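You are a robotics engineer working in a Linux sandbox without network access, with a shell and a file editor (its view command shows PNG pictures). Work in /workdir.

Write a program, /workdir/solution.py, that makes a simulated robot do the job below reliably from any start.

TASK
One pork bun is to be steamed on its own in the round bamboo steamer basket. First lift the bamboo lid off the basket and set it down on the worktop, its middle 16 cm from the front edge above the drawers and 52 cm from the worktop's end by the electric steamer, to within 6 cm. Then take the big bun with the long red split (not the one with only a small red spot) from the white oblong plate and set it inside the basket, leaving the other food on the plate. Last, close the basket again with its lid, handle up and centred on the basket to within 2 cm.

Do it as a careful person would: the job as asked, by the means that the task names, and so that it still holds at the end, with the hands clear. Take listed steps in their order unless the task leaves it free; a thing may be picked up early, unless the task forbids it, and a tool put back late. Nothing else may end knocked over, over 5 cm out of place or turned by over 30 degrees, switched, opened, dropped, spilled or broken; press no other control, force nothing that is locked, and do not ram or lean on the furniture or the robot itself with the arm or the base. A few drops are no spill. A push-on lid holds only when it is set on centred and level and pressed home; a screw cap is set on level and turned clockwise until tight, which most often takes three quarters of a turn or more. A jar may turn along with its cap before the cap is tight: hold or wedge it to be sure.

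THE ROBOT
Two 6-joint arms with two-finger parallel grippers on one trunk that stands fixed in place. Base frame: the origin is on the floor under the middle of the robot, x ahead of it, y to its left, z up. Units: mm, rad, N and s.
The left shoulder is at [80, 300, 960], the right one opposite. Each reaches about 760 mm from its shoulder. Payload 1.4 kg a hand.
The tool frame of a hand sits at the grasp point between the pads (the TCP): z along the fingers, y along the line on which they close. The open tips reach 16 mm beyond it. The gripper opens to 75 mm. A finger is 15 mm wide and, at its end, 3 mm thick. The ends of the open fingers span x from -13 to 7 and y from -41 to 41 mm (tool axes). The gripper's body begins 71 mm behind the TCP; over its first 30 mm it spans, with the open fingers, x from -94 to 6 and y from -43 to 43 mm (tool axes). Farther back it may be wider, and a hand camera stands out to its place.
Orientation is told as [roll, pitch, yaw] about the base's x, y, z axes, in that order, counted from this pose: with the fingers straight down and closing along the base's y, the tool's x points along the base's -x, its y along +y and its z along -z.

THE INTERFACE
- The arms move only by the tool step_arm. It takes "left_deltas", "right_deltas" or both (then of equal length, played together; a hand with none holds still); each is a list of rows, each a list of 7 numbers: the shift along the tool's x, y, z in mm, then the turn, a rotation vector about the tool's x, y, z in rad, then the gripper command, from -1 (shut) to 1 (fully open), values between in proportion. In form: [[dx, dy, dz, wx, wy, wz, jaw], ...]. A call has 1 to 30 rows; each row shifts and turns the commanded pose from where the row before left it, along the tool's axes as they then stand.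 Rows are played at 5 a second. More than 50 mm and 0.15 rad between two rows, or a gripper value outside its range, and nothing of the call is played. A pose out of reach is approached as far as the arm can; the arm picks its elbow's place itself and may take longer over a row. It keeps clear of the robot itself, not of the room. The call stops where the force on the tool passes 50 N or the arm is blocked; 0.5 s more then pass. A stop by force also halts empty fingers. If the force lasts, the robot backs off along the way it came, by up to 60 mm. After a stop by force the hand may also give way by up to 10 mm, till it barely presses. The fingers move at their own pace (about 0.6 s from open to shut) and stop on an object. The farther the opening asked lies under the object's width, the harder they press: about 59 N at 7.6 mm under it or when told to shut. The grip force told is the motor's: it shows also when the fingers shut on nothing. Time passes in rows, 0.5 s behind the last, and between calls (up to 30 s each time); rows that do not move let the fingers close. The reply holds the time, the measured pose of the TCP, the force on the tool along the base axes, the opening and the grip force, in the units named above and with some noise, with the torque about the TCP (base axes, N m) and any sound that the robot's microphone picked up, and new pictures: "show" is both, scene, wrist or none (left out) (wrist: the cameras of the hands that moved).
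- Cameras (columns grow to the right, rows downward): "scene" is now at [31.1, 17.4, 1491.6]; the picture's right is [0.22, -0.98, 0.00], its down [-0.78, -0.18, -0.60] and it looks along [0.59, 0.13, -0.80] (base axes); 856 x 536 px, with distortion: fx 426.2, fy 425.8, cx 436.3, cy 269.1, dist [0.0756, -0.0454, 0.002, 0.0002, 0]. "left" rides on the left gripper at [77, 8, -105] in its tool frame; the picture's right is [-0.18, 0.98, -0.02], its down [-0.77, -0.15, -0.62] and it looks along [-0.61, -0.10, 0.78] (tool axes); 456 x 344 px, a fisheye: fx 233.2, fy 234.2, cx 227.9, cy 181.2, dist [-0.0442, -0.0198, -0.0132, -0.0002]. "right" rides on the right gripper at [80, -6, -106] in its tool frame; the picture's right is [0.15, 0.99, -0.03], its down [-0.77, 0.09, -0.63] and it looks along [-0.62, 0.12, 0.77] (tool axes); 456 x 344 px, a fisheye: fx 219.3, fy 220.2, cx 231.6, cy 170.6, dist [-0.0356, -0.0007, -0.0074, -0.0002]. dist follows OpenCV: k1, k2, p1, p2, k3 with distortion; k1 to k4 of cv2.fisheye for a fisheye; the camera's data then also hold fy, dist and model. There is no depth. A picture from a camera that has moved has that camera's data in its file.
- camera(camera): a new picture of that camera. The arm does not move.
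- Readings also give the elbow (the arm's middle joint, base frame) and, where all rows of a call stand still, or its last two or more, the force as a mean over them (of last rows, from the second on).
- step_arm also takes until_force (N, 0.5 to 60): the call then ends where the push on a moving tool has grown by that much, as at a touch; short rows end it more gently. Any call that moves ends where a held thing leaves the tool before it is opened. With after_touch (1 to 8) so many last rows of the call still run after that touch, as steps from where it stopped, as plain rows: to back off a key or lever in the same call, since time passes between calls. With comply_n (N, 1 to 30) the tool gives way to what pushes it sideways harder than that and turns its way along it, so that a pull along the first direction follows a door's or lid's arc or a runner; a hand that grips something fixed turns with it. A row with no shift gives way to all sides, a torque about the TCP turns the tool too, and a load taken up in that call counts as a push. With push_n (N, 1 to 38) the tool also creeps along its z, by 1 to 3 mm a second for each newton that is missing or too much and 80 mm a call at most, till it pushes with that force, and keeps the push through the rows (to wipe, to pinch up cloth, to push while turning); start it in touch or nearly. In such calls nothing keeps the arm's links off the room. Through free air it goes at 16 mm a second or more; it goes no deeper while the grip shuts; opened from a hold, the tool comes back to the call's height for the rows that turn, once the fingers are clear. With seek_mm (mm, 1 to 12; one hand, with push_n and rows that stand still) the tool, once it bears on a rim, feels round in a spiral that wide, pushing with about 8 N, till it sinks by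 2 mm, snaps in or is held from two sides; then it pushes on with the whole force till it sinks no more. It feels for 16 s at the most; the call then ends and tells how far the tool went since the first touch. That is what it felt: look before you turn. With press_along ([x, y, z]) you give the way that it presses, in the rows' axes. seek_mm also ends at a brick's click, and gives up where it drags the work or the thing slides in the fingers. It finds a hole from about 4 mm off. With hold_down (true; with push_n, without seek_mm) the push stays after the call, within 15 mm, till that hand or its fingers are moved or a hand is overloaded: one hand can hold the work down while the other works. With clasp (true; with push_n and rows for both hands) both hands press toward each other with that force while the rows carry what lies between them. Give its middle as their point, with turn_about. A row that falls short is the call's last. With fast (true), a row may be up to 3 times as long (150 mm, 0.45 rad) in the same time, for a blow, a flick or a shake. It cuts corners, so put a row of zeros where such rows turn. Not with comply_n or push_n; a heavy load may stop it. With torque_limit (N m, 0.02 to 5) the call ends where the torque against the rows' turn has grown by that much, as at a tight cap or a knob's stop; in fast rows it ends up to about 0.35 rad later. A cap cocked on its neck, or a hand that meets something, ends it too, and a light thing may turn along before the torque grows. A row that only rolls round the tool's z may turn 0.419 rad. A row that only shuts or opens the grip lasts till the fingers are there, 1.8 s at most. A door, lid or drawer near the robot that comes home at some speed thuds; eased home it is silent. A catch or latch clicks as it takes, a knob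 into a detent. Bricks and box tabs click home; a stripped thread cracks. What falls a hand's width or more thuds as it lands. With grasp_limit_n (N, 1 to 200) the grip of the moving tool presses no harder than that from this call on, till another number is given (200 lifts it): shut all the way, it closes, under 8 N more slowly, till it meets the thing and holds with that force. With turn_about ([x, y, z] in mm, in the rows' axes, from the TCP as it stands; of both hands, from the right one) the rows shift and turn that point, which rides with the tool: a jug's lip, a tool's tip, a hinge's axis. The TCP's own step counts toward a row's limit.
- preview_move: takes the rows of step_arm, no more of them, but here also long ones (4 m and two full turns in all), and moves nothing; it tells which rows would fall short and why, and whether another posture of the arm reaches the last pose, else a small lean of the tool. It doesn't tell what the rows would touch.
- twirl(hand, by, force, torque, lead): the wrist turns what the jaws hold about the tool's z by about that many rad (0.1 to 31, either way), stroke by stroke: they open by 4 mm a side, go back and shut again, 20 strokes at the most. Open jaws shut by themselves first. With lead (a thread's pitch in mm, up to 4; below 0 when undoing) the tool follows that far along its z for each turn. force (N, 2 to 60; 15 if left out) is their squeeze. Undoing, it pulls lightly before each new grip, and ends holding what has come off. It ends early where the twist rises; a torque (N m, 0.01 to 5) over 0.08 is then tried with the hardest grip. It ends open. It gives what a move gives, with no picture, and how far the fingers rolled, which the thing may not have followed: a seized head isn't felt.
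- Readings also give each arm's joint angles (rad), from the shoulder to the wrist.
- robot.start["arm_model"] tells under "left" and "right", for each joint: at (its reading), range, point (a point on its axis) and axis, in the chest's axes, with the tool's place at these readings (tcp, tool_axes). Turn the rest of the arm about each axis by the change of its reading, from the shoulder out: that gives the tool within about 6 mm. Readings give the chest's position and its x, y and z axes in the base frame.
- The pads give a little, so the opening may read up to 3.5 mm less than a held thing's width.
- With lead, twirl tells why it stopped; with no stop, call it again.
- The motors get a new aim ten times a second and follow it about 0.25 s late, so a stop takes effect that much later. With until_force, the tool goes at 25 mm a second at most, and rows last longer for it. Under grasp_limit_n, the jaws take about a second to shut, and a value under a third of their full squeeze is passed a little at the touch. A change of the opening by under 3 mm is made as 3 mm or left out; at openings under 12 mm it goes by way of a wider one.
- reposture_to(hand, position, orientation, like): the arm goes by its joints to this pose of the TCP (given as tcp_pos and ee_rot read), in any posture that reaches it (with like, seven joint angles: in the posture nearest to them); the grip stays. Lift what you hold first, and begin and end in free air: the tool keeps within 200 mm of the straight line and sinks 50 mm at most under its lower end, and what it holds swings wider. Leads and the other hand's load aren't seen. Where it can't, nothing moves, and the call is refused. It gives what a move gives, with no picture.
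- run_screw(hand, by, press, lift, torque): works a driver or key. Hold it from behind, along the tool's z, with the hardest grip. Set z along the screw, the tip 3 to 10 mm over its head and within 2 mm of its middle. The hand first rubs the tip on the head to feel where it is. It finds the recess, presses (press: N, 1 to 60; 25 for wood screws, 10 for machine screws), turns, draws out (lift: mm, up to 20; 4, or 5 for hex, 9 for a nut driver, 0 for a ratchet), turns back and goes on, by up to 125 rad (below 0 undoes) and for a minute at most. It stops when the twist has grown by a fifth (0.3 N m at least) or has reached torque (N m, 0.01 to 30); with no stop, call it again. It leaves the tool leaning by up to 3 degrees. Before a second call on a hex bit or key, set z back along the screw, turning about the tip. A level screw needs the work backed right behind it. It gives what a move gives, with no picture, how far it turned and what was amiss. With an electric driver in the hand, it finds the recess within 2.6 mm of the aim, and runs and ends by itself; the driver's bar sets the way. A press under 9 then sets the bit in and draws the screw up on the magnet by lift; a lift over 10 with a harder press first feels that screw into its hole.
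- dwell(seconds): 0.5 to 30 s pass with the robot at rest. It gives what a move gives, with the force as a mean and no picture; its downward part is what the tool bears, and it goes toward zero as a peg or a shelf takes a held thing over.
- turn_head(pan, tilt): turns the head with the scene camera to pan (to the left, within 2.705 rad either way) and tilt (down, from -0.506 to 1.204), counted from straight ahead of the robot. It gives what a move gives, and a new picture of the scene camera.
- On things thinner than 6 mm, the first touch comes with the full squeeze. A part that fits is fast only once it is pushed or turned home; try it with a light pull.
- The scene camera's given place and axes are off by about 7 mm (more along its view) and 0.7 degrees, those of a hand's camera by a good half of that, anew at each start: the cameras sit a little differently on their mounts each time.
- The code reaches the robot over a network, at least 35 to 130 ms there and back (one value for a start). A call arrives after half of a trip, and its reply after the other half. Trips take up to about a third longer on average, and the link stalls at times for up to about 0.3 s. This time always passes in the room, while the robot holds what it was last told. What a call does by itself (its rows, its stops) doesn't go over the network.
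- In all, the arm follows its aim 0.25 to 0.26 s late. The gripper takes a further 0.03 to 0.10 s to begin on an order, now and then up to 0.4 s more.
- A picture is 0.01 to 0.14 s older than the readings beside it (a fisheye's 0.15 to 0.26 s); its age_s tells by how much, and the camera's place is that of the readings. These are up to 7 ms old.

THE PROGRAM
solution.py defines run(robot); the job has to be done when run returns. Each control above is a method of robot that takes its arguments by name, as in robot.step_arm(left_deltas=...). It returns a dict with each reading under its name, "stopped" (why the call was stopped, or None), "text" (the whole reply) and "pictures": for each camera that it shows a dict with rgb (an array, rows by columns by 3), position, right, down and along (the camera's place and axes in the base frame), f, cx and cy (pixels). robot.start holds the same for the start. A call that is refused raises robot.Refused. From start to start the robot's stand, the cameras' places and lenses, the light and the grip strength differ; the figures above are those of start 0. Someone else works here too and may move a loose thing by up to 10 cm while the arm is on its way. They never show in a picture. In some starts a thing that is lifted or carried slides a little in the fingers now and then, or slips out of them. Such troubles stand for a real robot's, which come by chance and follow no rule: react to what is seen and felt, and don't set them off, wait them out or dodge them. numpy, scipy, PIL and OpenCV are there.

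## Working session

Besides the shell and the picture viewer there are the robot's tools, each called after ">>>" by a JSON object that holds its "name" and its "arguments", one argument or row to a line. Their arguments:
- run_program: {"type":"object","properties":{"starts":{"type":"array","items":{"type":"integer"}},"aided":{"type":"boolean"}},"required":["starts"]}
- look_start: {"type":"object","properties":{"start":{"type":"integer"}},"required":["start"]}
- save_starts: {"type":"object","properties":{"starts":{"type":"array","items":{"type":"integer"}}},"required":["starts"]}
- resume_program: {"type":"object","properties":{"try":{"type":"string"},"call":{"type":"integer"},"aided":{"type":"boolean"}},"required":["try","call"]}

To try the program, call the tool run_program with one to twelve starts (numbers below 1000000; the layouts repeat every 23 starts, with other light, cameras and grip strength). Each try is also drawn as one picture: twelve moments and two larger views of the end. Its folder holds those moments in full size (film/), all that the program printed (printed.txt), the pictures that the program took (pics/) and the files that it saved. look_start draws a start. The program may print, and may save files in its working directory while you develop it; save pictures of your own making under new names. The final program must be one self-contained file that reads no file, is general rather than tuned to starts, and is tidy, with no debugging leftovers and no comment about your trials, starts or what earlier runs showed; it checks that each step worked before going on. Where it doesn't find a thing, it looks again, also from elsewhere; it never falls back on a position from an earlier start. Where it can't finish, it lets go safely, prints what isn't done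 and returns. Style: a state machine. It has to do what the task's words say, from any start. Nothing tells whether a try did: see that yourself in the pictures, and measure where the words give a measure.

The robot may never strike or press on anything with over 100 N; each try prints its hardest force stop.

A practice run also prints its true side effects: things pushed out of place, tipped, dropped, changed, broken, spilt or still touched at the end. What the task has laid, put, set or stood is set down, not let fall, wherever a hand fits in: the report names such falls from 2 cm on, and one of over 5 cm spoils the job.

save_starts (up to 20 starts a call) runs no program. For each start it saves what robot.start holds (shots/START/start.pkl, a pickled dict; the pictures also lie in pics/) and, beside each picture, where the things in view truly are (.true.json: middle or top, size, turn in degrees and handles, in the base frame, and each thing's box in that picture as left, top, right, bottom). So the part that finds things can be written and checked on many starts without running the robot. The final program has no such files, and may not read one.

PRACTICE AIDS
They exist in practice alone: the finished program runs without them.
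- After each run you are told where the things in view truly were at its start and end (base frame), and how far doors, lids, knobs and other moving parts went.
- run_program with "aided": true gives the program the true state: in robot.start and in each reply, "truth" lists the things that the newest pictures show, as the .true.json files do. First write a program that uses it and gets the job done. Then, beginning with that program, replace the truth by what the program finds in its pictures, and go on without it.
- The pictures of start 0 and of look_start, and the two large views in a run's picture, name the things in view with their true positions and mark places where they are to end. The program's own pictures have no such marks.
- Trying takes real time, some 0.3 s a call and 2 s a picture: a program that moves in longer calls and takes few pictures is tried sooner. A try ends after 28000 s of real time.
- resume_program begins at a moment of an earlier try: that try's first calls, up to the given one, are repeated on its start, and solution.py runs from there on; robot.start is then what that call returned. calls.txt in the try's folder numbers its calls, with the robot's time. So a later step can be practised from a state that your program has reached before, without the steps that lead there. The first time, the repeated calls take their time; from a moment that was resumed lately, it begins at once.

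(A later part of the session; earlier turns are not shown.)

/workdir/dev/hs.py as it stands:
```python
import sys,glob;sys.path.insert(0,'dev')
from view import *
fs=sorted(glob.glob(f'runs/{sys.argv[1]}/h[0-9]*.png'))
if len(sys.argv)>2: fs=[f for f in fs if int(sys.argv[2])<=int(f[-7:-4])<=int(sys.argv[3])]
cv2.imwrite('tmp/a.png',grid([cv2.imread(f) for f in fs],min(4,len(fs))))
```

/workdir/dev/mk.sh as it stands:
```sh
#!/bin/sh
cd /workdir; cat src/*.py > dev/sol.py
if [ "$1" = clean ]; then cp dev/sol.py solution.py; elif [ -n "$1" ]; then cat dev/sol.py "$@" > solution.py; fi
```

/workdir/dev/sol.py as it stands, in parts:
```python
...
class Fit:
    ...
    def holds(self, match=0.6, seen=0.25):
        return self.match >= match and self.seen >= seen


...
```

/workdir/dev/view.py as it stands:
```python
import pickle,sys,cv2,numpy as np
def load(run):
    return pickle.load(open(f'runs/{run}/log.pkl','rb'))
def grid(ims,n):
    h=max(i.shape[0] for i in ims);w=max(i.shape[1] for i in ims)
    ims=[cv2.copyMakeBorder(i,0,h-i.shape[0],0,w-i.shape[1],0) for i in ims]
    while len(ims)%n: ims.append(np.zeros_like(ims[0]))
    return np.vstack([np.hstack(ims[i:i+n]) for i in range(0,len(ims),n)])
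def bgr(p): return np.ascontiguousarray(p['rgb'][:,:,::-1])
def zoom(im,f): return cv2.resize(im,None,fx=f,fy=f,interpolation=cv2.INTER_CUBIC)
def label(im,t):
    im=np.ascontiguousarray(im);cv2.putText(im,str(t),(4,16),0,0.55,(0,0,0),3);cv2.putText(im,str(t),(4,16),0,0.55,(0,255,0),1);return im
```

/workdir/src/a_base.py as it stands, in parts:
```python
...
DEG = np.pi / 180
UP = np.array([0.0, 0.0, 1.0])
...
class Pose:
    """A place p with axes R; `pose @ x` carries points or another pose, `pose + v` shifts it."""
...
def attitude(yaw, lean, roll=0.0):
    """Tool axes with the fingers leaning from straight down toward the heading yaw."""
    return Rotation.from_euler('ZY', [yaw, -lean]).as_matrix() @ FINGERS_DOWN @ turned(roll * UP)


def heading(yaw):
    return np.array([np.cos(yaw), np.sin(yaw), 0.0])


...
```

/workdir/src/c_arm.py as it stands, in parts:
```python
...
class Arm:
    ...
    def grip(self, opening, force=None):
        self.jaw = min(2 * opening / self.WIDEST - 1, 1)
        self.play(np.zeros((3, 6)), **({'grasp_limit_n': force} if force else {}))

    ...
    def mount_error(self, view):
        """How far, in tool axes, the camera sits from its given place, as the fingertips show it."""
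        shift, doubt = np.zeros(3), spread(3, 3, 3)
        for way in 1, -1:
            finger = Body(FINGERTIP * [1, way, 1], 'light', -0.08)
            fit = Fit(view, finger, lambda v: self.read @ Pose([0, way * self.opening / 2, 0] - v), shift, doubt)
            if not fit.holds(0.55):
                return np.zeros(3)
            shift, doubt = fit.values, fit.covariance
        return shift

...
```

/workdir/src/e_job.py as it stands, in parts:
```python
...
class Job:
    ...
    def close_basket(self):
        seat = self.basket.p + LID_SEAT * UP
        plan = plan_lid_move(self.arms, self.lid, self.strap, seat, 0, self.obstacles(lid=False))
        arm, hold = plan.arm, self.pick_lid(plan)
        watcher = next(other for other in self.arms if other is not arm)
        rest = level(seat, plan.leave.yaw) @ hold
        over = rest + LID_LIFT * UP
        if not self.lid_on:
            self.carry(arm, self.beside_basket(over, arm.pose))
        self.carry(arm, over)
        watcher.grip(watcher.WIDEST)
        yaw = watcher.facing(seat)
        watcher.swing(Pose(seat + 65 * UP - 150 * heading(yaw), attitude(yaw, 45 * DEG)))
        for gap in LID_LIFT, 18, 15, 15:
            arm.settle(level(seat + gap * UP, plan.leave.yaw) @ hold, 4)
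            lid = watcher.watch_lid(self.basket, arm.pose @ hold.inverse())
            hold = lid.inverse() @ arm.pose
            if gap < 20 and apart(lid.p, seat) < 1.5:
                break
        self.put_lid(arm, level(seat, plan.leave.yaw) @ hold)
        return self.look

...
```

View /workdir/tmp/a.png

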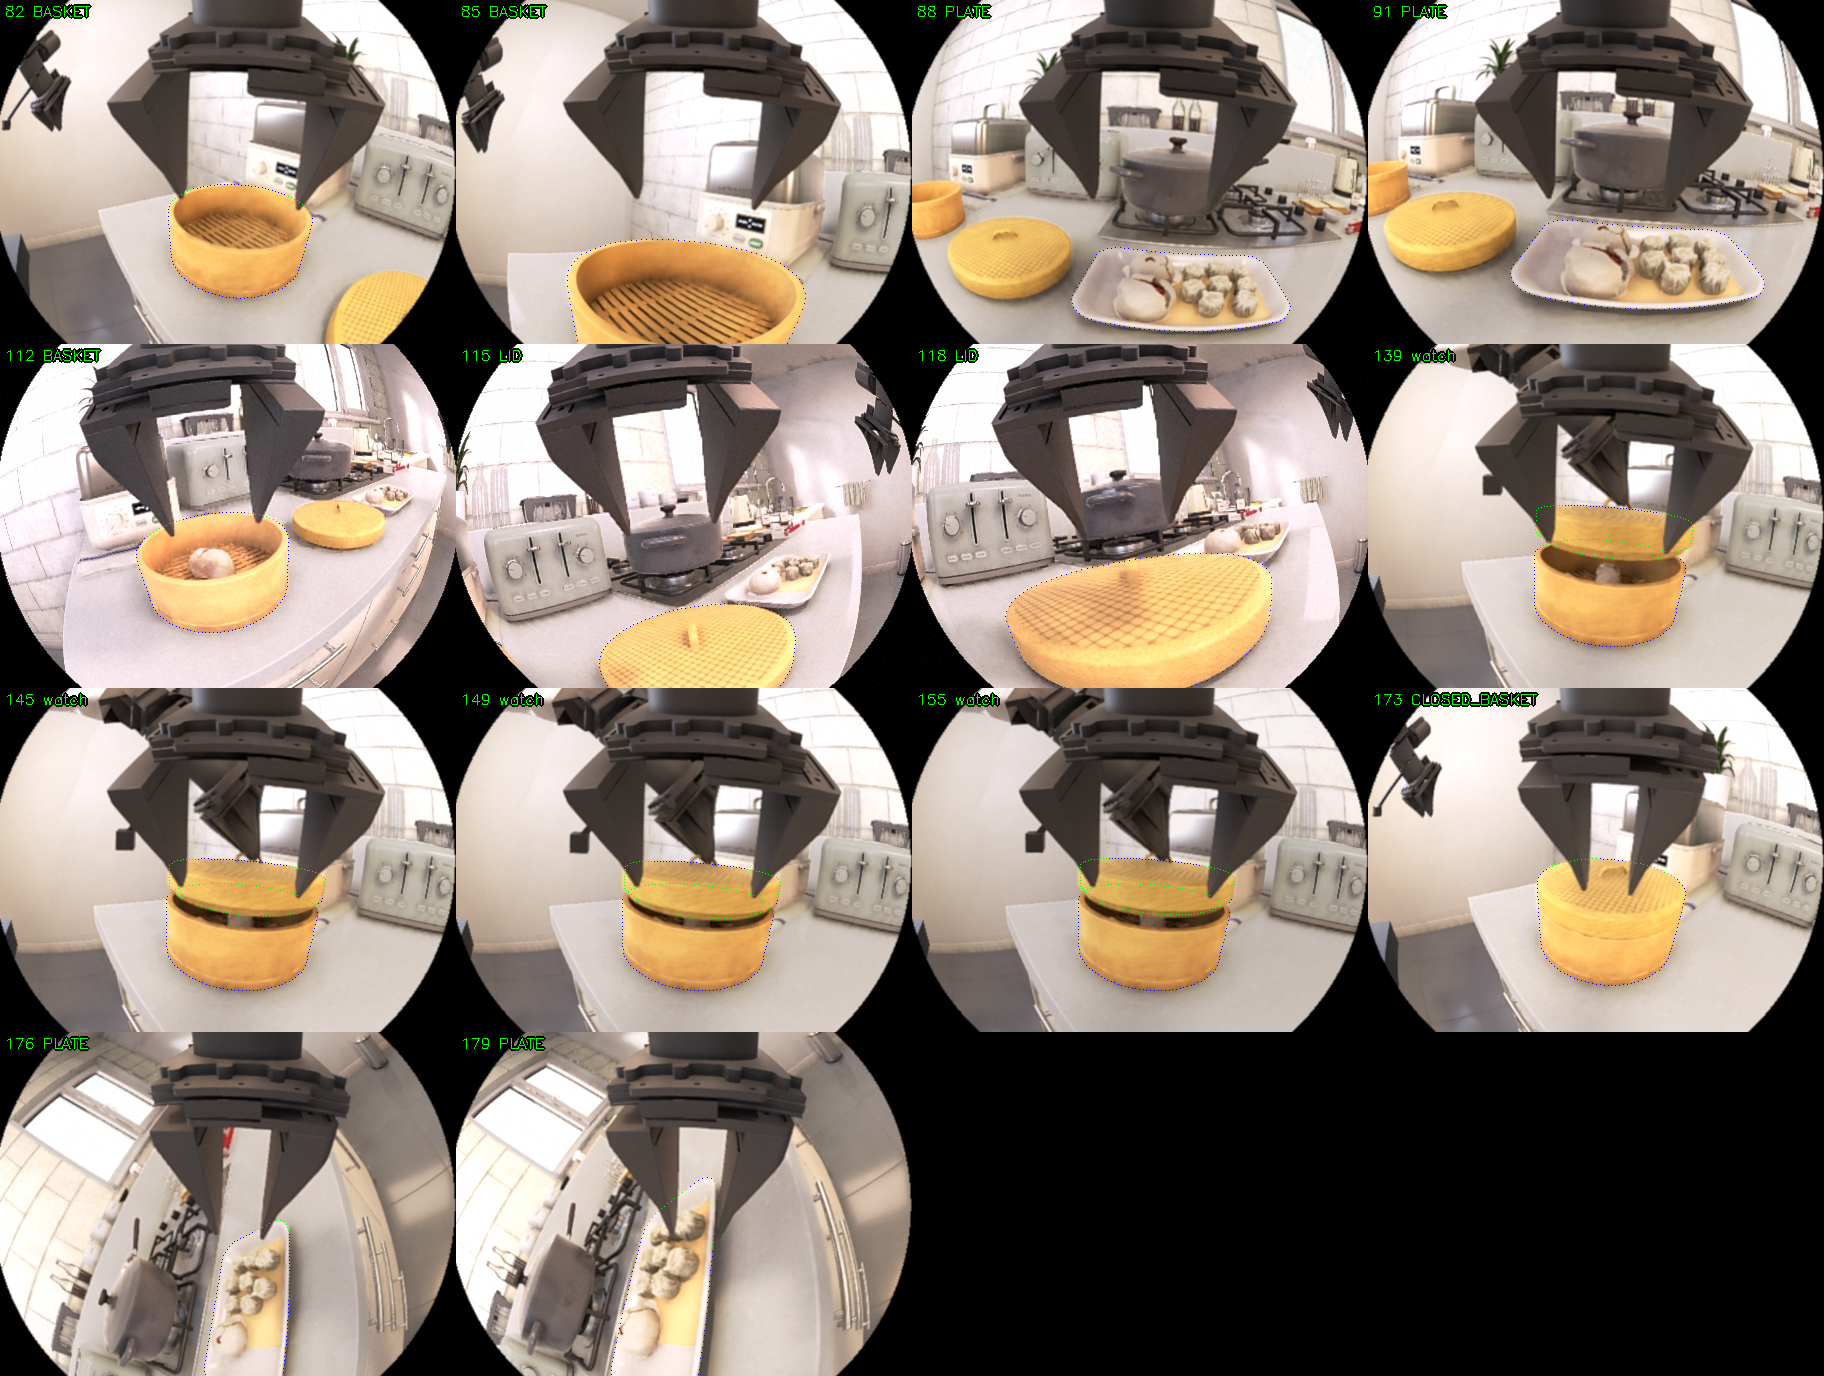

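View /workdir/runs/016_start0/film.png

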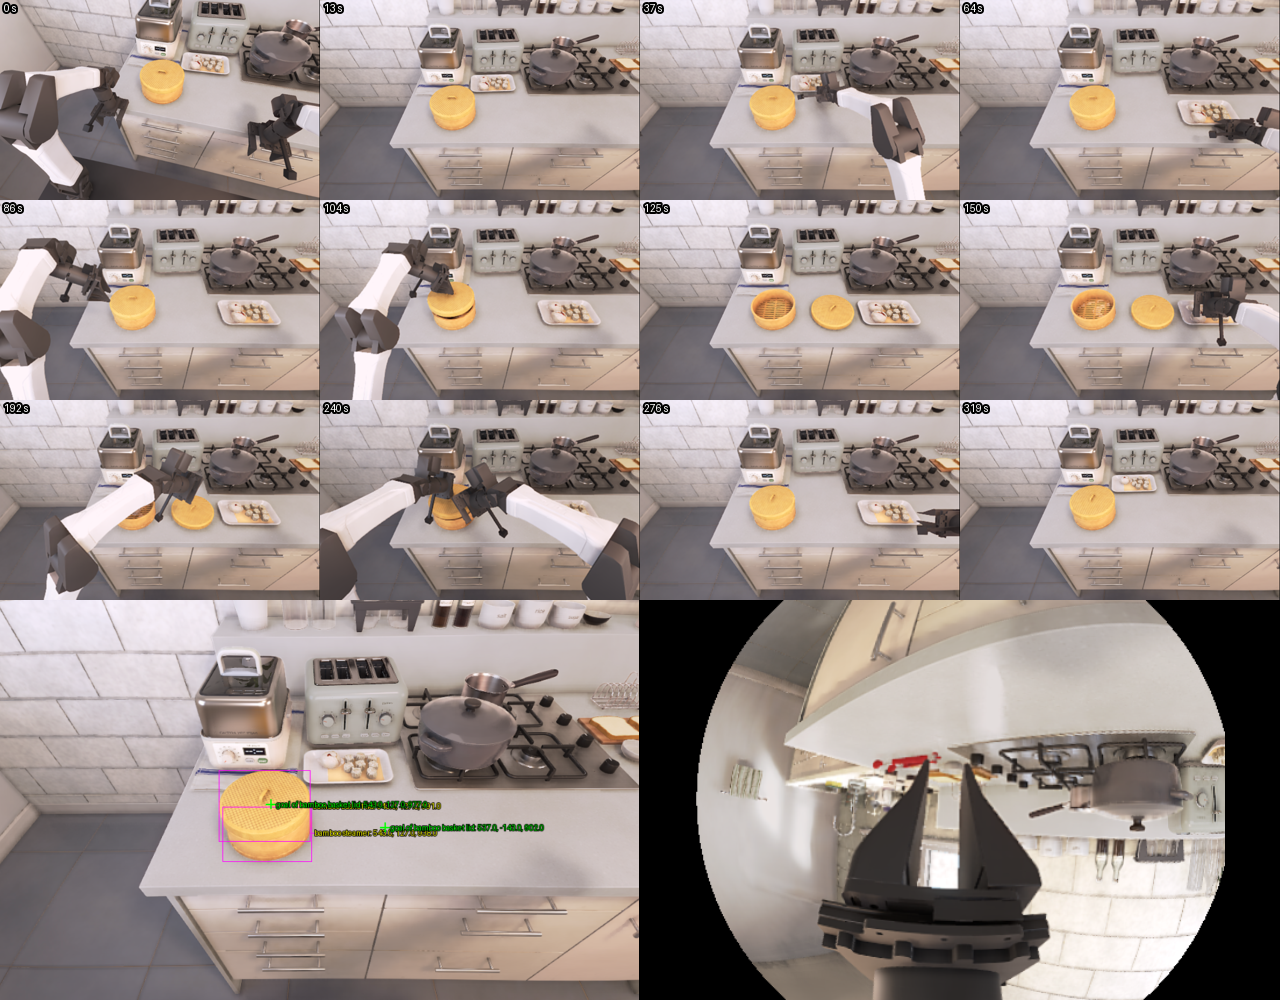

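```bash
cd /workdir && python3 - <<'E'
s=open('src/e_job.py').read()
s=s.replace("watcher.grip(watcher.WIDEST)","watcher.grip(14)").replace("Pose(seat + 65 * UP - 150 * heading(yaw), attitude(yaw, 45 * DEG))","Pose(seat + 60 * UP - 160 * heading(yaw), attitude(yaw, 52 * DEG))")
open('src/e_job.py','w').write(s)
s=open('src/c_arm.py').read()
s=s.replace("if not fit.holds(0.55):","if not fit.holds(0.5, 0.9):")
open('src/c_arm.py','w').write(s)
E
dev/mk.sh dev/dbg.py
```

```text
(no output)
```

>>> {"name": "run_program", "arguments": {
  "starts": [6,12,2,11,15,16],
  "aided": true
}}

```text
start 6: the program ran to its end; ended at 313 s after 200 calls; force stops 0; side effects: none; picture: runs/017_start6/film.png
truly, at the start (base frame, mm): bamboo basket lid middle [589.0, 172.0, 996.0], turned -84.0 degrees; front worktop strip top [627.0, -407.0, 907.0], turned -84.0 degrees; split pork bun middle [782.0, 49.0, 929.0]; bamboo steamer top [589.0, 172.0, 923.0], turned -84.0 degrees; bamboo steamer middle [589.0, 172.0, 942.0], turned -84.0 degrees; top middle unit pan drawer middle [736.0, -397.0, 776.0], slid to 0.0 (shut 0.0, open 475.0); top left unit drawer middle [679.0, 151.0, 777.0], slid to 0.0 (shut 0.0, open 475.0)
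truly, at the end (base frame, mm): bamboo basket lid middle [581.0, 171.0, 996.0], turned -16.0 degrees; front worktop strip top [627.0, -407.0, 907.0], turned -84.0 degrees; bamboo steamer middle [577.0, 170.0, 942.0], turned -85.0 degrees
truly, parts that move: top middle unit pan drawer slides from 0 (shut) to 475 (open) mm: 0 at the start, 0 to 0 on the way, 0 at the end; top left unit drawer slides from 0 (shut) to 475 (open) mm: 0 at the start, 0 to 0 on the way, 0 at the end; start button slides from 0 (shut) to 2 (open) mm: -0 at the start, -0 to -0 on the way, -0 at the end; keep-warm button slides from 0 (shut) to 2 (open) mm: -0 at the start, -0 to -0 on the way, -0 at the end; steamer timer knob turns from 0 (shut) to 270 (open) degrees: 0 at the start, 0 to 0 on the way, 0 at the end; left browning dial turns from 0 (shut) to 240 (open) degrees: 48 at the start, 48 to 48 on the way, 48 at the end; left stop button slides from 0 (shut) to 2 (open) mm: -0 at the start, -0 to -0 on the way, -0 at the end; left reheat button slides from 0 (shut) to 2 (open) mm: -0 at the start, -0 to -0 on the way, -0 at the end
{'fetch_plate': 1, 'open_basket': 1, 'move_bun': 1, 'close_basket': 1, 'return_plate': 1}

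start 12: the program ran to its end; ended at 592 s after 415 calls; force stops 0; side effects: dumpling plate was pushed out of place; picture: runs/017_start12/film.png
truly, at the start (base frame, mm): bamboo basket lid middle [628.0, -37.0, 992.0], turned -87.0 degrees; front worktop strip top [633.0, -617.0, 903.0], turned -87.0 degrees; split pork bun middle [813.0, -171.0, 926.0]; bamboo steamer middle [628.0, -37.0, 939.0], turned -87.0 degrees; top left unit drawer middle [717.0, -64.0, 773.0], slid to 0.0 (shut 0.0, open 475.0); shumai dumpling middle [819.0, -285.0, 921.0]; shumai dumpling middle [817.0, -244.0, 921.0]
truly, at the end (base frame, mm): bamboo basket lid middle [629.0, -41.0, 992.0], turned -154.0 degrees; front worktop strip top [633.0, -617.0, 903.0], turned -87.0 degrees; bamboo steamer middle [628.0, -40.0, 939.0], turned -88.0 degrees; shumai dumpling middle [610.0, -585.0, 921.0]; shumai dumpling middle [610.0, -626.0, 921.0]; shumai dumpling middle [635.0, -565.0, 921.0]; shumai dumpling middle [641.0, -598.0, 922.0]; baking paper middle [640.0, -582.0, 910.0], its own corners [[586.0, -505.0, 911.0], [588.0, -661.0, 913.0], [692.0, -660.0, 911.0], [692.0, -504.0, 910.0]], 100% lying open; oblong dumpling plate middle [643.0, -560.0, 914.0], turned -89.0 degrees; shumai dumpling middle [638.0, -635.0, 920.0]; round pork bun middle [670.0, -516.0, 925.0]; shumai dumpling middle [673.0, -570.0, 919.0]; shumai dumpling middle [669.0, -635.0, 921.0]; shumai dumpling middle [680.0, -603.0, 920.0]
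truly, parts that move: top left unit drawer slides from 0 (shut) to 475 (open) mm: 0 at the start, 0 to 0 on the way, 0 at the end; start button slides from 0 (shut) to 2 (open) mm: -0 at the start, -0 to -0 on the way, -0 at the end; keep-warm button slides from 0 (shut) to 2 (open) mm: -0 at the start, -0 to -0 on the way, -0 at the end; steamer timer knob turns from 0 (shut) to 270 (open) degrees: 0 at the start, 0 to 0 on the way, 0 at the end; left browning dial turns from 0 (shut) to 240 (open) degrees: 48 at the start, 48 to 48 on the way, 48 at the end; left stop button slides from 0 (shut) to 2 (open) mm: -0 at the start, -0 to -0 on the way, -0 at the end; top middle unit pan drawer slides from 0 (shut) to 475 (open) mm: 0 at the start, 0 to 0 on the way, 0 at the end; left reheat button slides from 0 (shut) to 2 (open) mm: -0 at the start, -0 to -0 on the way, -0 at the end
{'fetch_plate': 1, 'open_basket': 1, 'move_bun': 2, 'recover': 8, 'close_basket': 2, 'return_plate': 7}
move_bun: the plate is no longer where it was
close_basket: the right arm does not reach that far
return_plate: the plate's rim is not between the fingers
return_plate: the plate's rim is not between the fingers
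return_plate: the plate's rim is not between the fingers
return_plate: the plate's rim is not between the fingers
return_plate: the plate's rim is not between the fingers
return_plate: the plate's rim is not between the fingers

start 2: the program ran to its end; ended at 86 s after 50 calls; force stops 0; side effects: dumpling plate was pushed out of place; picture: runs/017_start2/film.png
truly, at the start (base frame, mm): bamboo basket lid middle [570.0, 140.0, 985.0], turned -86.0 degrees; front worktop strip top [591.0, -440.0, 896.0], turned -86.0 degrees; split pork bun middle [759.0, 12.0, 919.0]; bamboo steamer top [570.0, 140.0, 912.0], turned -86.0 degrees; bamboo steamer middle [570.0, 140.0, 932.0], turned -86.0 degrees; top middle unit pan drawer middle [701.0, -432.0, 765.0], slid to 0.0 (shut 0.0, open 475.0); top left unit drawer middle [660.0, 116.0, 766.0], slid to 0.0 (shut 0.0, open 475.0); shumai dumpling middle [769.0, -103.0, 913.0]; shumai dumpling middle [766.0, -62.0, 913.0]; steamer timer knob middle [741.0, 278.0, 969.0], turned to 0.0 degrees (shut 0.0, open 270.0); shumai dumpling middle [798.0, -109.0, 913.0]
truly, at the end (base frame, mm): bamboo basket lid middle [570.0, 140.0, 985.0], turned -86.0 degrees; front worktop strip top [591.0, -440.0, 896.0], turned -86.0 degrees; split pork bun middle [570.0, -339.0, 919.0]; bamboo steamer middle [570.0, 140.0, 932.0], turned -86.0 degrees; shumai dumpling middle [574.0, -453.0, 913.0]; shumai dumpling middle [573.0, -412.0, 913.0]; shumai dumpling middle [603.0, -461.0, 913.0]; shumai dumpling middle [605.0, -424.0, 914.0]; shumai dumpling middle [596.0, -390.0, 913.0]; baking paper middle [602.0, -408.0, 903.0], its own corners [[544.0, -334.0, 904.0], [555.0, -488.0, 908.0], [660.0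, -482.0, 905.0], [650.0, -327.0, 902.0]], 100% lying open; oblong dumpling plate middle [604.0, -385.0, 907.0], turned -86.0 degrees; shumai dumpling middle [636.0, -459.0, 913.0]; shumai dumpling middle [644.0, -427.0, 913.0]; shumai dumpling middle [635.0, -393.0, 912.0]; round pork bun middle [628.0, -338.0, 917.0]
truly, parts that move: top middle unit pan drawer slides from 0 (shut) to 475 (open) mm: 0 at the start, 0 to 0 on the way, 0 at the end; top left unit drawer slides from 0 (shut) to 475 (open) mm: 0 at the start, 0 to 0 on the way, 0 at the end; steamer timer knob turns from 0 (shut) to 270 (open) degrees: 0 at the start, 0 to 0 on the way, 0 at the end; start button slides from 0 (shut) to 2 (open) mm: -0 at the start, -0 to -0 on the way, -0 at the end; keep-warm button slides from 0 (shut) to 2 (open) mm: -0 at the start, -0 to -0 on the way, -0 at the end; left browning dial turns from 0 (shut) to 240 (open) degrees: 48 at the start, 48 to 48 on the way, 48 at the end; left stop button slides from 0 (shut) to 2 (open) mm: -0 at the start, -0 to -0 on the way, -0 at the end
{'fetch_plate': 1}
look: the split bun is not in sight
look: the split bun is not in sight
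look: the split bun is not in sight
look: the split bun is not in sight
look: the split bun is not in sight

start 11: the program ran to its end; ended at 316 s after 186 calls; force stops 0; side effects: dumpling plate was pushed out of place; picture: runs/017_start11/film.png
truly, at the start (base frame, mm): bamboo basket lid middle [558.0, 210.0, 998.0], turned -92.0 degrees; split pork bun middle [730.0, 61.0, 931.0]; bamboo steamer top [558.0, 210.0, 925.0], turned -92.0 degrees; bamboo steamer middle [558.0, 210.0, 945.0], turned -92.0 degrees; top middle unit pan drawer middle [623.0, -374.0, 778.0], slid to 0.0 (shut 0.0, open 475.0); top left unit drawer middle [644.0, 176.0, 779.0], slid to 0.0 (shut 0.0, open 475.0); second left unit drawer middle [644.0, 176.0, 637.0], slid to 0.0 (shut 0.0, open 475.0); steamer timer knob middle [743.0, 328.0, 982.0], turned to 0.0 degrees (shut 0.0, open 270.0)
truly, at the end (base frame, mm): bamboo basket lid middle [543.0, -63.0, 935.0], turned -37.0 degrees; front worktop strip top [513.0, -369.0, 909.0], turned -92.0 degrees; split pork bun middle [552.0, 188.0, 942.0]; bamboo steamer top [550.0, 198.0, 925.0], turned -86.0 degrees; bamboo steamer middle [550.0, 198.0, 945.0], turned -86.0 degrees; shumai dumpling middle [493.0, -385.0, 926.0]; shumai dumpling middle [521.0, -395.0, 925.0]; shumai dumpling middle [496.0, -344.0, 926.0]; shumai dumpling middle [526.0, -359.0, 927.0]; shumai dumpling middle [553.0, -397.0, 926.0]; baking paper middle [526.0, -343.0, 915.0], its own corners [[477.0, -263.0, 916.0], [470.0, -418.0, 917.0], [576.0, -423.0, 916.0], [583.0, -267.0, 915.0]], 100% lying open; shumai dumpling middle [522.0, -325.0, 926.0]; shumai dumpling middle [565.0, -366.0, 926.0]; oblong dumpling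 plate middle [530.0, -321.0, 920.0], turned -92.0 degrees; shumai dumpling middle [560.0, -332.0, 925.0]; round pork bun middle [558.0, -276.0, 930.0]
truly, parts that move: top middle unit pan drawer slides from 0 (shut) to 475 (open) mm: 0 at the start, 0 to 0 on the way, 0 at the end; top left unit drawer slides from 0 (shut) to 475 (open) mm: 0 at the start, 0 to 0 on the way, 0 at the end; second left unit drawer slides from 0 (shut) to 475 (open) mm: 0 at the start, 0 to 0 on the way, 0 at the end; steamer timer knob turns from 0 (shut) to 270 (open) degrees: 0 at the start, 0 to 0 on the way, 0 at the end; keep-warm button slides from 0 (shut) to 2 (open) mm: -0 at the start, -0 to -0 on the way, -0 at the end; start button slides from 0 (shut) to 2 (open) mm: -0 at the start, -0 to -0 on the way, -0 at the end; left browning dial turns from 0 (shut) to 240 (open) degrees: 48 at the start, 48 to 48 on the way, 48 at the end; left stop button slides from 0 (shut) to 2 (open) mm: -0 at the start, -0 to -0 on the way, -0 at the end
{'fetch_plate': 1, 'open_basket': 1, 'move_bun': 6, 'recover': 5}
move_bun: the plate is no longer where it was
move_bun: the plate is no longer where it was
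move_bun: the plate is no longer where it was
move_bun: the plate is no longer where it was
move_bun: the plate is no longer where it was
look: the split bun is not in sight
look: the split bun is not in sight
look: the split bun is not in sight
look: the split bun is not in sight
look: the split bun is not in sight

start 15: the program ran to its end; ended at 256 s after 157 calls; force stops 0; side effects: dumpling plate was pushed out of place; bamboo steamer was pushed out of place; picture: runs/017_start15/film.png
truly, at the start (base frame, mm): bamboo basket lid middle [526.0, 209.0, 990.0], turned -84.0 degrees; front worktop strip top [566.0, -370.0, 901.0], turned -84.0 degrees; split pork bun middle [719.0, 86.0, 924.0]; bamboo steamer top [526.0, 209.0, 917.0], turned -84.0 degrees; bamboo steamer middle [526.0, 209.0, 936.0], turned -84.0 degrees; top left unit drawer middle [616.0, 187.0, 771.0], slid to 0.0 (shut 0.0, open 475.0); top middle unit pan drawer middle [675.0, -359.0, 770.0], slid to 0.0 (shut 0.0, open 475.0); steamer timer knob middle [692.0, 352.0, 974.0], turned to 0.0 degrees (shut 0.0, open 270.0); keep-warm button middle [705.0, 301.0, 956.0], slid to -0.0 (shut 0.0, open 2.0); start button middle [708.0, 266.0, 956.0], slid to -0.0 (shut 0.0, open 2.0); second left unit drawer middle [616.0, 187.0, 629.0], slid to 0.0 (shut 0.0, open 475.0)
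truly, at the end (base frame, mm): bamboo basket lid middle [541.0, -90.0, 998.0], turned -36.0 degrees; front worktop strip top [566.0, -370.0, 901.0], turned -84.0 degrees; split pork bun middle [539.0, -270.0, 923.0]; bamboo steamer middle [550.0, -56.0, 936.0], turned -56.0 degrees; shumai dumpling middle [550.0, -384.0, 918.0]; shumai dumpling middle [547.0, -343.0, 918.0]; shumai dumpling middle [579.0, -390.0, 917.0]; shumai dumpling middle [579.0, -353.0, 919.0]; baking paper middle [575.0, -338.0, 907.0], its own corners [[514.0, -266.0, 909.0], [532.0, -421.0, 912.0], [637.0, -409.0, 910.0], [619.0, -254.0, 907.0]], 100% lying open; shumai dumpling middle [569.0, -320.0, 918.0]; shumai dumpling middle [612.0, -387.0, 918.0]; oblong dumpling plate middle [576.0, -314.0, 912.0], turned -83.0 degrees; shumai dumpling middle [619.0, -354.0, 918.0]; shumai dumpling middle [608.0, -321.0, 917.0]; steamer timer knob middle [692.0, 352.0, 974.0], turned to 0.0 degrees (shut 0.0, open 270.0); round pork bun middle [598.0, -267.0, 922.0]
truly, parts that move: top left unit drawer slides from 0 (shut) to 475 (open) mm: 0 at the start, 0 to 0 on the way, 0 at the end; top middle unit pan drawer slides from 0 (shut) to 475 (open) mm: 0 at the start, 0 to 0 on the way, 0 at the end; steamer timer knob turns from 0 (shut) to 270 (open) degrees: 0 at the start, 0 to 0 on the way, 0 at the end; keep-warm button slides from 0 (shut) to 2 (open) mm: -0 at the start, -0 to -0 on the way, -0 at the end; start button slides from 0 (shut) to 2 (open) mm: -0 at the start, -0 to -0 on the way, -0 at the end; second left unit drawer slides from 0 (shut) to 475 (open) mm: 0 at the start, 0 to 0 on the way, 0 at the end; left browning dial turns from 0 (shut) to 240 (open) degrees: 48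 at the start, 48 to 48 on the way, 48 at the end; left stop button slides from 0 (shut) to 2 (open) mm: -0 at the start, -0 to -0 on the way, -0 at the end
{'fetch_plate': 1, 'open_basket': 5, 'recover': 3}
open_basket: the strap is not between the fingers
open_basket: the lid is no longer where it was
open_basket: the lid is no longer where it was
look: the split bun is not in sight
look: the split bun is not in sight
look: the split bun is not in sight
look: the split bun is not in sight
look: the split bun is not in sight

start 16: the program crashed; ended at 3 s after 2 calls; force stops 0; side effects: none; picture: runs/017_start16/film.png
truly, at the start (base frame, mm): bamboo basket lid middle [452.0, 126.0, 995.0], turned -91.0 degrees; front worktop strip top [423.0, -453.0, 906.0], turned -91.0 degrees; split pork bun middle [629.0, -18.0, 929.0]; bamboo steamer middle [452.0, 126.0, 942.0], turned -91.0 degrees; steamer timer knob middle [633.0, 249.0, 979.0], turned to 0.0 degrees (shut 0.0, open 270.0); keep-warm button middle [640.0, 196.0, 961.0], slid to -0.0 (shut 0.0, open 2.0); start button middle [639.0, 161.0, 961.0], slid to -0.0 (shut 0.0, open 2.0); top middle unit pan drawer middle [532.0, -455.0, 775.0], slid to 0.0 (shut 0.0, open 475.0); top left unit drawer middle [539.0, 95.0, 776.0], slid to 0.0 (shut 0.0, open 475.0)
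truly, at the end (base frame, mm): bamboo basket lid middle [452.0, 126.0, 995.0], turned -91.0 degrees; front worktop strip top [423.0, -453.0, 906.0], turned -91.0 degrees; split pork bun middle [629.0, -18.0, 929.0]; bamboo steamer middle [452.0, 126.0, 942.0], turned -91.0 degrees; steamer timer knob middle [633.0, 249.0, 979.0], turned to 0.0 degrees (shut 0.0, open 270.0); keep-warm button middle [640.0, 196.0, 961.0], slid to -0.0 (shut 0.0, open 2.0); start button middle [639.0, 161.0, 961.0], slid to -0.0 (shut 0.0, open 2.0); top middle unit pan drawer middle [532.0, -455.0, 775.0], slid to 0.0 (shut 0.0, open 475.0); top left unit drawer middle [539.0, 95.0, 776.0], slid to 0.0 (shut 0.0, open 475.0)
truly, parts that move: steamer timer knob turns from 0 (shut) to 270 (open) degrees: 0 at the start, 0 to 0 on the way, 0 at the end; keep-warm button slides from 0 (shut) to 2 (open) mm: -0 at the start, -0 to -0 on the way, -0 at the end; start button slides from 0 (shut) to 2 (open) mm: -0 at the start, -0 to -0 on the way, -0 at the end; top middle unit pan drawer slides from 0 (shut) to 475 (open) mm: 0 at the start, 0 to 0 on the way, 0 at the end; top left unit drawer slides from 0 (shut) to 475 (open) mm: 0 at the start, 0 to 0 on the way, 0 at the end
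Traceback (most recent call last):
  File "solution.py", line 1124, in run
    _D['log'].append((0, robot.start)); j = Job(_Robot(robot)); j.run()
                                                                ~~~~~^^
  File "solution.py", line 808, in run
    state = state()
  File "solution.py", line 828, in look
    self.withdraw(arm)
    ~~~~~~~~~~~~~^^^^^
  File "solution.py", line 976, in withdraw
    arm.rise_to(self.basket.p[2] + self.CRUISE)
                ^^^^^^^^^^^^^
AttributeError: 'NoneType' object has no attribute 'p'
```

```bash
cd /workdir && cat > dev/o.sh <<'E'
#!/bin/sh
# usage: o.sh run from to
awk -v a=${2:-0} -v b=${3:-9999} '{if(substr($1,1,1)=="["){n=substr($1,2)+0}; if(n>=a&&n<=b)print}' /workdir/runs/$1/out.txt | sed 's/ err .*//; s/  */ /g; s/yNone t//; s/ [0-9]*s\]/]/; s/\[ /[/g' | grep -v 'grip . [1-9]' | cut -c1-200
E
chmod +x dev/o.sh; dev/o.sh 017_start16; cat runs/017_start16/calls.txt | cut -c1-200; dev/o.sh 017_start15 40 160
```

```text
raise_hands: the left arm does not reach that far
[0] RECOVER
1 1.2 s step_arm
2 2.5 s step_arm
[42] mount l [4.6 0.1 -0.1] ['0.55', '0.66']
[42] sight l CLOSED_BASKET True 1.00 0.81 chi 6.0 d [-15.3 14.1 2.3]
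[43] !! step_arm None ['left hand out of reach, approached as far as the arm can=row 25 (row 25: joint 4 at its end (1 is at the shoulder); short by 5.0 mm and 0.052 rad)']
[45] sight l CLOSED_BASKET True 1.00 0.91 chi 0.5 d [-0.2 -0.3 -3.5]
[48] sight l CLOSED_BASKET True 0.98 0.91 chi 0.5 d [0.2 2.1 -1.5]
[52] settle l [-19. 1.6 -6.6] slack 8
[55] touch l True [-18.2 -1.4 4. ]
[57] grip l 0 0.0
open_basket: the strap is not between the fingers
[57] RECOVER
[62] basket [174.6 -250.8 -0. ] lid [172.6 -247.5 63.5] [-0. 0.] strap -88 plate [156.7 -769.6] 0.9 bun [126.7 -724.4 6. ]
[62] truth D [184.2 -262.5 92.2] y-86.0 t0 B [133.6 -741.8 25.2]  K [185.7 -266.7 38.2] y-84.0 t0 P [165.4 -789.7 14.2] y-83.0 t0
[62] OPEN_BASKET
[62] plan_lid_move left m 17 take m17 y-73 l50 leave m34 y-36 l50
[66] sight l CLOSED_BASKET True 0.90 0.81 chi 0.9 d [-2.1 -2.5 0.8]
[67] !! step_arm None ['left hand out of reach, approached as far as the arm can=row 25 (row 25: joint 4 at its end (1 is at the shoulder); short by 6.0 mm and 0.052 rad)']
[69] sight l CLOSED_BASKET True 0.88 0.92 chi 0.7 d [-1.4 2.5 0.4]
[72] sight l CLOSED_BASKET True 0.68 0.65 chi 0.5 d [1.3 -0. -0.4]
[76] settle l [2.2 -0.2 -6.9] slack 17
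[79] touch l True [-2.5 0.1 4.4]
[81] grip l 0 7.8
[85] settle l [-5.3 3.7 -26.6] slack 7
[89] touch l True [10.3 -3.5 69.3]
[94] basket [164.1 -516.4 -0. ] lid [158. -516.7 63.5] [-0. 0.] strap -28 plate [156.6 -769.9] 0.9 bun [126.4 -725.4 6. ]
[94] truth D [170.4 -533.6 92.2] y-34.0 t0 B [133.6 -741.8 25.2]  K [172.5 -532.9 38.2] y-56.0 t0 P [165.4 -789.7 14.2] y-83.0 t0
[94] OPEN_BASKET
[94] plan_lid_move left m -165 take m10 y-34 l50 leave m-165 y-36 l50
[98] sight l CLOSED_BASKET True 0.89 0.80 chi 0.8 d [0.6 -1.2 -2.2]
[101] sight l CLOSED_BASKET True 0.85 0.65 chi 1.4 d [-3.2 -1.5 -0.5]
[104] sight l CLOSED_BASKET True 0.86 0.62 chi 0.9 d [-2. -2.5 -0. ]
[108] settle l [-0.5 0.4 -2.1] slack 15
[112] touch l True [-0.1 -1.1 6.1]
[114] grip l 0 7.8
[118] settle l [-0.4 -0.1 4.3] slack 5
[122] touch l True [4. -2.7 74.1]
[127] basket [159.8 -514.4 -0. ] lid [134.9 -514.4 63.5] [-0. 0.] strap -2 plate [156.8 -769.8] 0.7 bun [126.6 -725.3 6. ]
[127] truth D [155.9 -563.2 100.2] y-36.0 t0 B [133.6 -741.8 25.2]  K [168.7 -530.4 38.2] y-56.0 t0 P [165.4 -789.7 14.2] y-83.0 t0
[127] OPEN_BASKET
[127] plan_lid_move right m -164 take m59 y-2 l50 leave m-164 y28 l50
[131] sight r CLOSED_BASKET True 0.74 0.80 chi 0.6 d [3.5 -1.1 1.2]
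[134] sight r CLOSED_BASKET False 0.58 0.73 chi 23.9 d [8.1 8.6 -13. ]
open_basket: the lid is no longer where it was
[134] RECOVER
[138] basket [159.9 -514.4 -0. ] lid [135.1 -514.4 63.5] [-0. 0.] strap 2 plate [156.8 -769.6] 0.8 bun [126.6 -725.4 6. ]
[138] truth D [155.9 -563.2 100.2] y-36.0 t0 B [133.6 -741.8 25.2]  K [168.7 -530.4 38.2] y-56.0 t0 P [165.4 -789.7 14.2] y-83.0 t0
[138] OPEN_BASKET
[138] plan_lid_move right m -164 take m65 y2 l50 leave m-164 y28 l50
[142] sight r CLOSED_BASKET True 0.75 0.78 chi 0.0 d [-0.2 0.2 0.1]
[145] sight r CLOSED_BASKET False 0.40 0.73 chi 13.7 d [0.4 5.9 -10.7]
open_basket: the lid is no longer where it was
[145] RECOVER
look: the split bun is not in sight
look: the split bun is not in sight
look: the split bun is not in sight
look: the split bun is not in sight
look: the split bun is not in sight
[157] FINISH
```

View /workdir/runs/017_start15/film.png

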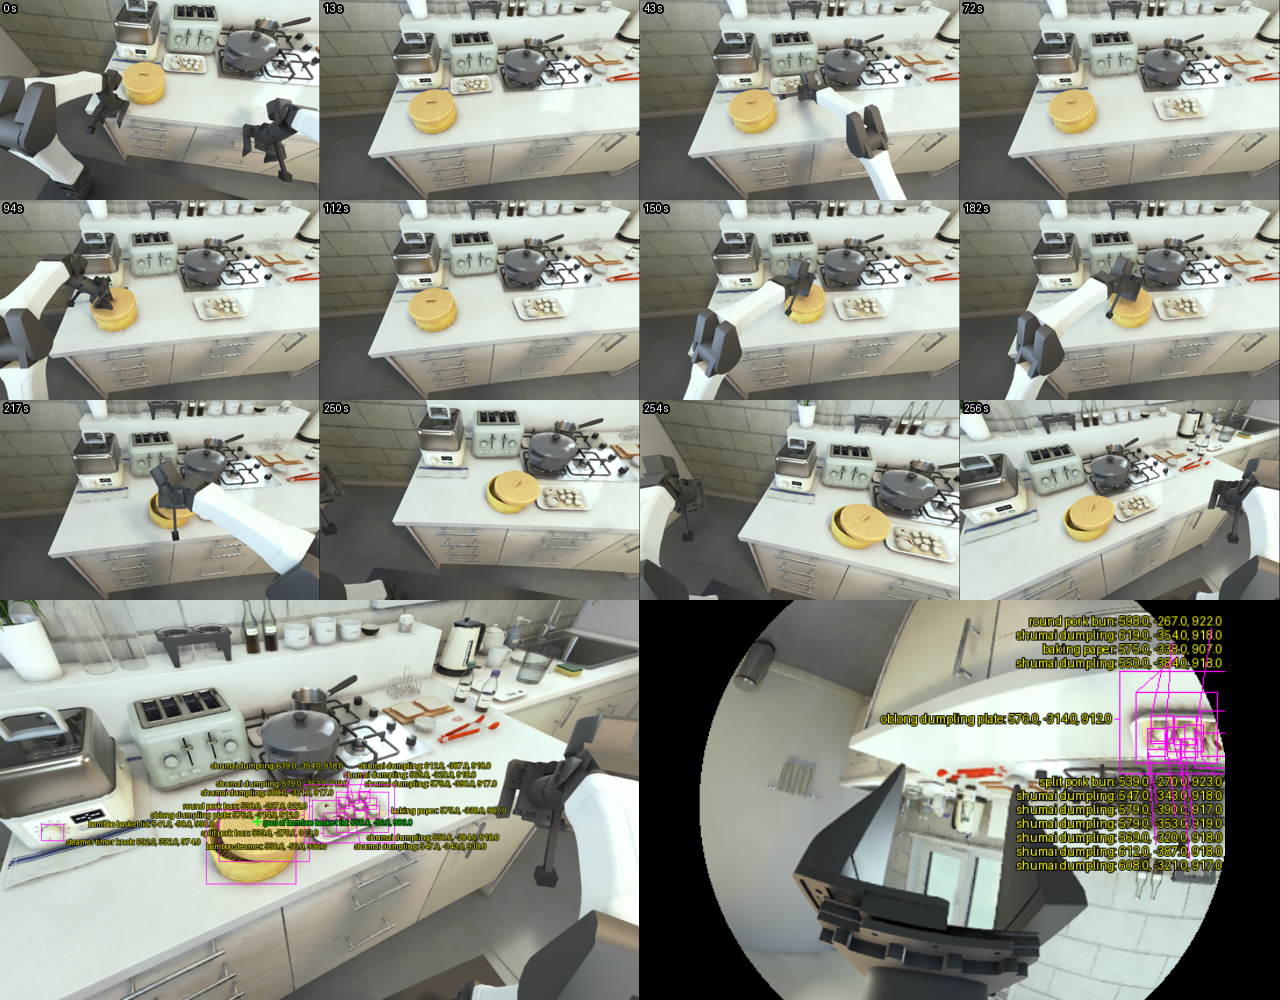

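```bash
cd /workdir && dev/o.sh 017_start12 0 260 | grep -v 'truth\|sight . [A-Z_]* True\|mount'; python3 dev/hs.py 017_start12 195 250; python3 -c "
import pickle
d=pickle.load(open('shots/16/start.pkl','rb'));print(d['left_tcp_pos'],d['left_joint angles'],d['arm_model']['left']['range'])
for s in range(23):
    d=pickle.load(open(f'shots/{s}/start.pkl','rb'));print(s,[round(x) for x in d['left_tcp_pos'][::2]+d['right_tcp_pos'][::2]],end='; ')"
```

```text
[8] basket [176. -248.2 -0. ] lid [175.5 -247.8 63.5] [-0. 0.] strap -88 plate [384.5 -439.6] 2.4 bun [355. -393.5 6. ]
[8] plan_bun_move right m -74 take m-74 y9 l54 leave m15 y24 l44
[8] FETCH_PLATE
[8] plan_plate_slide right m 14
[27] touch r True [0.6 0.1 -5. ]
[35] grip r 0 4.9
[43] basket [176. -247.9 -0. ] lid [174.7 -247.5 63.5] [-0. 0.] strap -88 plate [165.3 -772.3] -1.7 bun [138. -725.7 6. ]
[43] OPEN_BASKET
[43] plan_lid_move right m 13 take m13 y65 l64 leave m15 y-2 l64
[59] touch r True [0. 0.3 4.4]
[61] grip r 0 7.0
[71] touch r True [1.1 0.4 -2.2]
[77] basket [175.9 -248. -0. ] lid [165.2 -517.9 0. ] [-0. 0.] strap -4 plate [165.2 -772.3] -1.8 bun [138.9 -726.1 6. ]
[77] MOVE_BUN
[77] plan_bun_move right m 22 take m22 y2 l42 leave m14 y24 l44
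[87] sight r PLATE False 0.53 0.95 chi 3.3 d [9.6 -0.3 -0. ]
move_bun: the plate is no longer where it was
[87] RECOVER
[92] basket [176. -248. -0.] lid [165.3 -517.9 0. ] [-0. 0.] strap -4 plate [165.2 -772.1] -1.9 bun [138.1 -725.3 6. ]
[92] MOVE_BUN
[92] plan_bun_move right m 23 take m23 y2 l42 leave m15 y24 l46
[110] settle r [1.2 -2.8 2.9] slack 35
[113] grip r 0 25.8
[120] settle r [2.2 1. 4. ] slack 23
[126] basket [176.1 -247.9 -0. ] lid [165.3 -518. 0. ] [-0. 0.] strap -4 plate [165.2 -772.2] -1.8 bun True
[126] CLOSE_BASKET
[126] plan_lid_move right m 21 take m57 y-4 l56 leave m21 y24 l56
[142] touch r True [1.6 -0.2 2.4]
[144] grip r 0 7.2
[154] settle r [-0.3 -1.2 -7.4] slack 18
[156] watch 0.96 0.42 guess [-1.1 -1.6 88.1] seen [-4.1 -2.1 80.5] [-1.5 -0.6] true (array([1., -3., 70.]), 1)
[160] settle r [-0.5 1.2 -3.4] slack 15
[162] watch 0.81 0.44 guess [-0.8 1.1 78.1] seen [-1.9 0.2 77. ] [-0.5 -0.7] true (array([5., -3., 67.]), 1)
[166] settle r [-1.3 -0.3 -2.8] slack 11
[168] watch 0.89 0.45 guess [-1.7 -0.6 75.8] seen [-2.3 -1.8 76.3] [-0.4 -0.1] true (array([4., -4., 66.]), 2)
[171] watch 0.74 0.45 guess [-0.9 -0.6 77.7] seen [-2. -1.5 77.8] [-0.5 -0.3] true (array([4., -3., 67.]), 2)
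[176] touch r True [0.1 -0.1 7.2]
[184] basket [176.4 -248.1 -0. ] lid [195.8 -251.8 63.5] [-0. 0.] strap 22 plate [165.2 -772.3] -1.8 bun True
[184] CLOSE_BASKET
[184] plan_lid_move right m 21 take m21 y22 l58 leave m31 y24 l58
[198] settle r [-1. -0. -4.6] slack 30
[202] touch r True [2. 0.4 3.4]
[204] grip r 0 7.5
[208] settle r [-2.9 -0. -4.6] slack 18
[215] settle r [-0.6 0.3 3.2] slack 33
[217] watch 0.85 0.45 guess [-0.5 0.4 98.7] seen [-13.4 -0.7 100.8] [-0.1 -3.8] true (array([-11., -2., 93.]), 3)
[223] watch 0.80 0.33 guess [0.5 0.4 81.5] seen [-0.5 1.9 79.7] [0.9 -0.9] true (array([4., 1., 68.]), 2)
[227] settle r [-2.3 -1.3 -3.1] slack 10
[229] watch 0.95 0.31 guess [-3.1 -1.5 75.6] seen [-3.5 0.1 72.4] [0.3 -2.7] true (array([1., -2., 62.]), 2)
close_basket: the right arm does not reach that far
[229] RECOVER
[238] basket [176.9 -251.2 -0. ] lid [176.3 -251.8 63.5] [-0. 0.] strap 22 plate [165.2 -772.3] -1.8 bun True
[238] RETURN_PLATE
[238] plan_plate_slide right m 14
[258] touch r True [1.5 0. -11.9]
[302.9, 298.7, 1031.7] [0.0, 0.089, 0.0, 1.529, 1.541, 1.564, -0.005] [[-2.58309, 3.01942], [-1.53589, 2.05949], [0.0, 0.0], [0.03491, 3.05433], [-1.53589, 1.53589], [0.03491, 3.10669], [-2.05949, 2.05949]]
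0 [307, 884, 305, 884]; 1 [306, 885, 299, 884]; 2 [306, 885, 397, 884]; 3 [306, 1033, 237, 1034]; 4 [308, 885, 304, 884]; 5 [378, 885, 299, 884]; 6 [302, 891, 398, 884]; 7 [381, 881, 307, 885]; 8 [236, 1033, 306, 884]; 9 [236, 1034, 309, 885]; 10 [307, 884, 298, 884]; 11 [306, 884, 306, 884]; 12 [393, 891, 398, 884]; 13 [300, 886, 293, 884]; 14 [306, 1033, 237, 1034]; 15 [306, 885, 306, 884]; 16 [303, 1032, 237, 1035]; 17 [238, 1034, 290, 884]; 18 [305, 885, 306, 884]; 19 [305, 1033, 237, 1034]; 20 [305, 1033, 240, 1034]; 21 [238, 1034, 303, 885]; 22 [377, 886, 306, 884]; 
```

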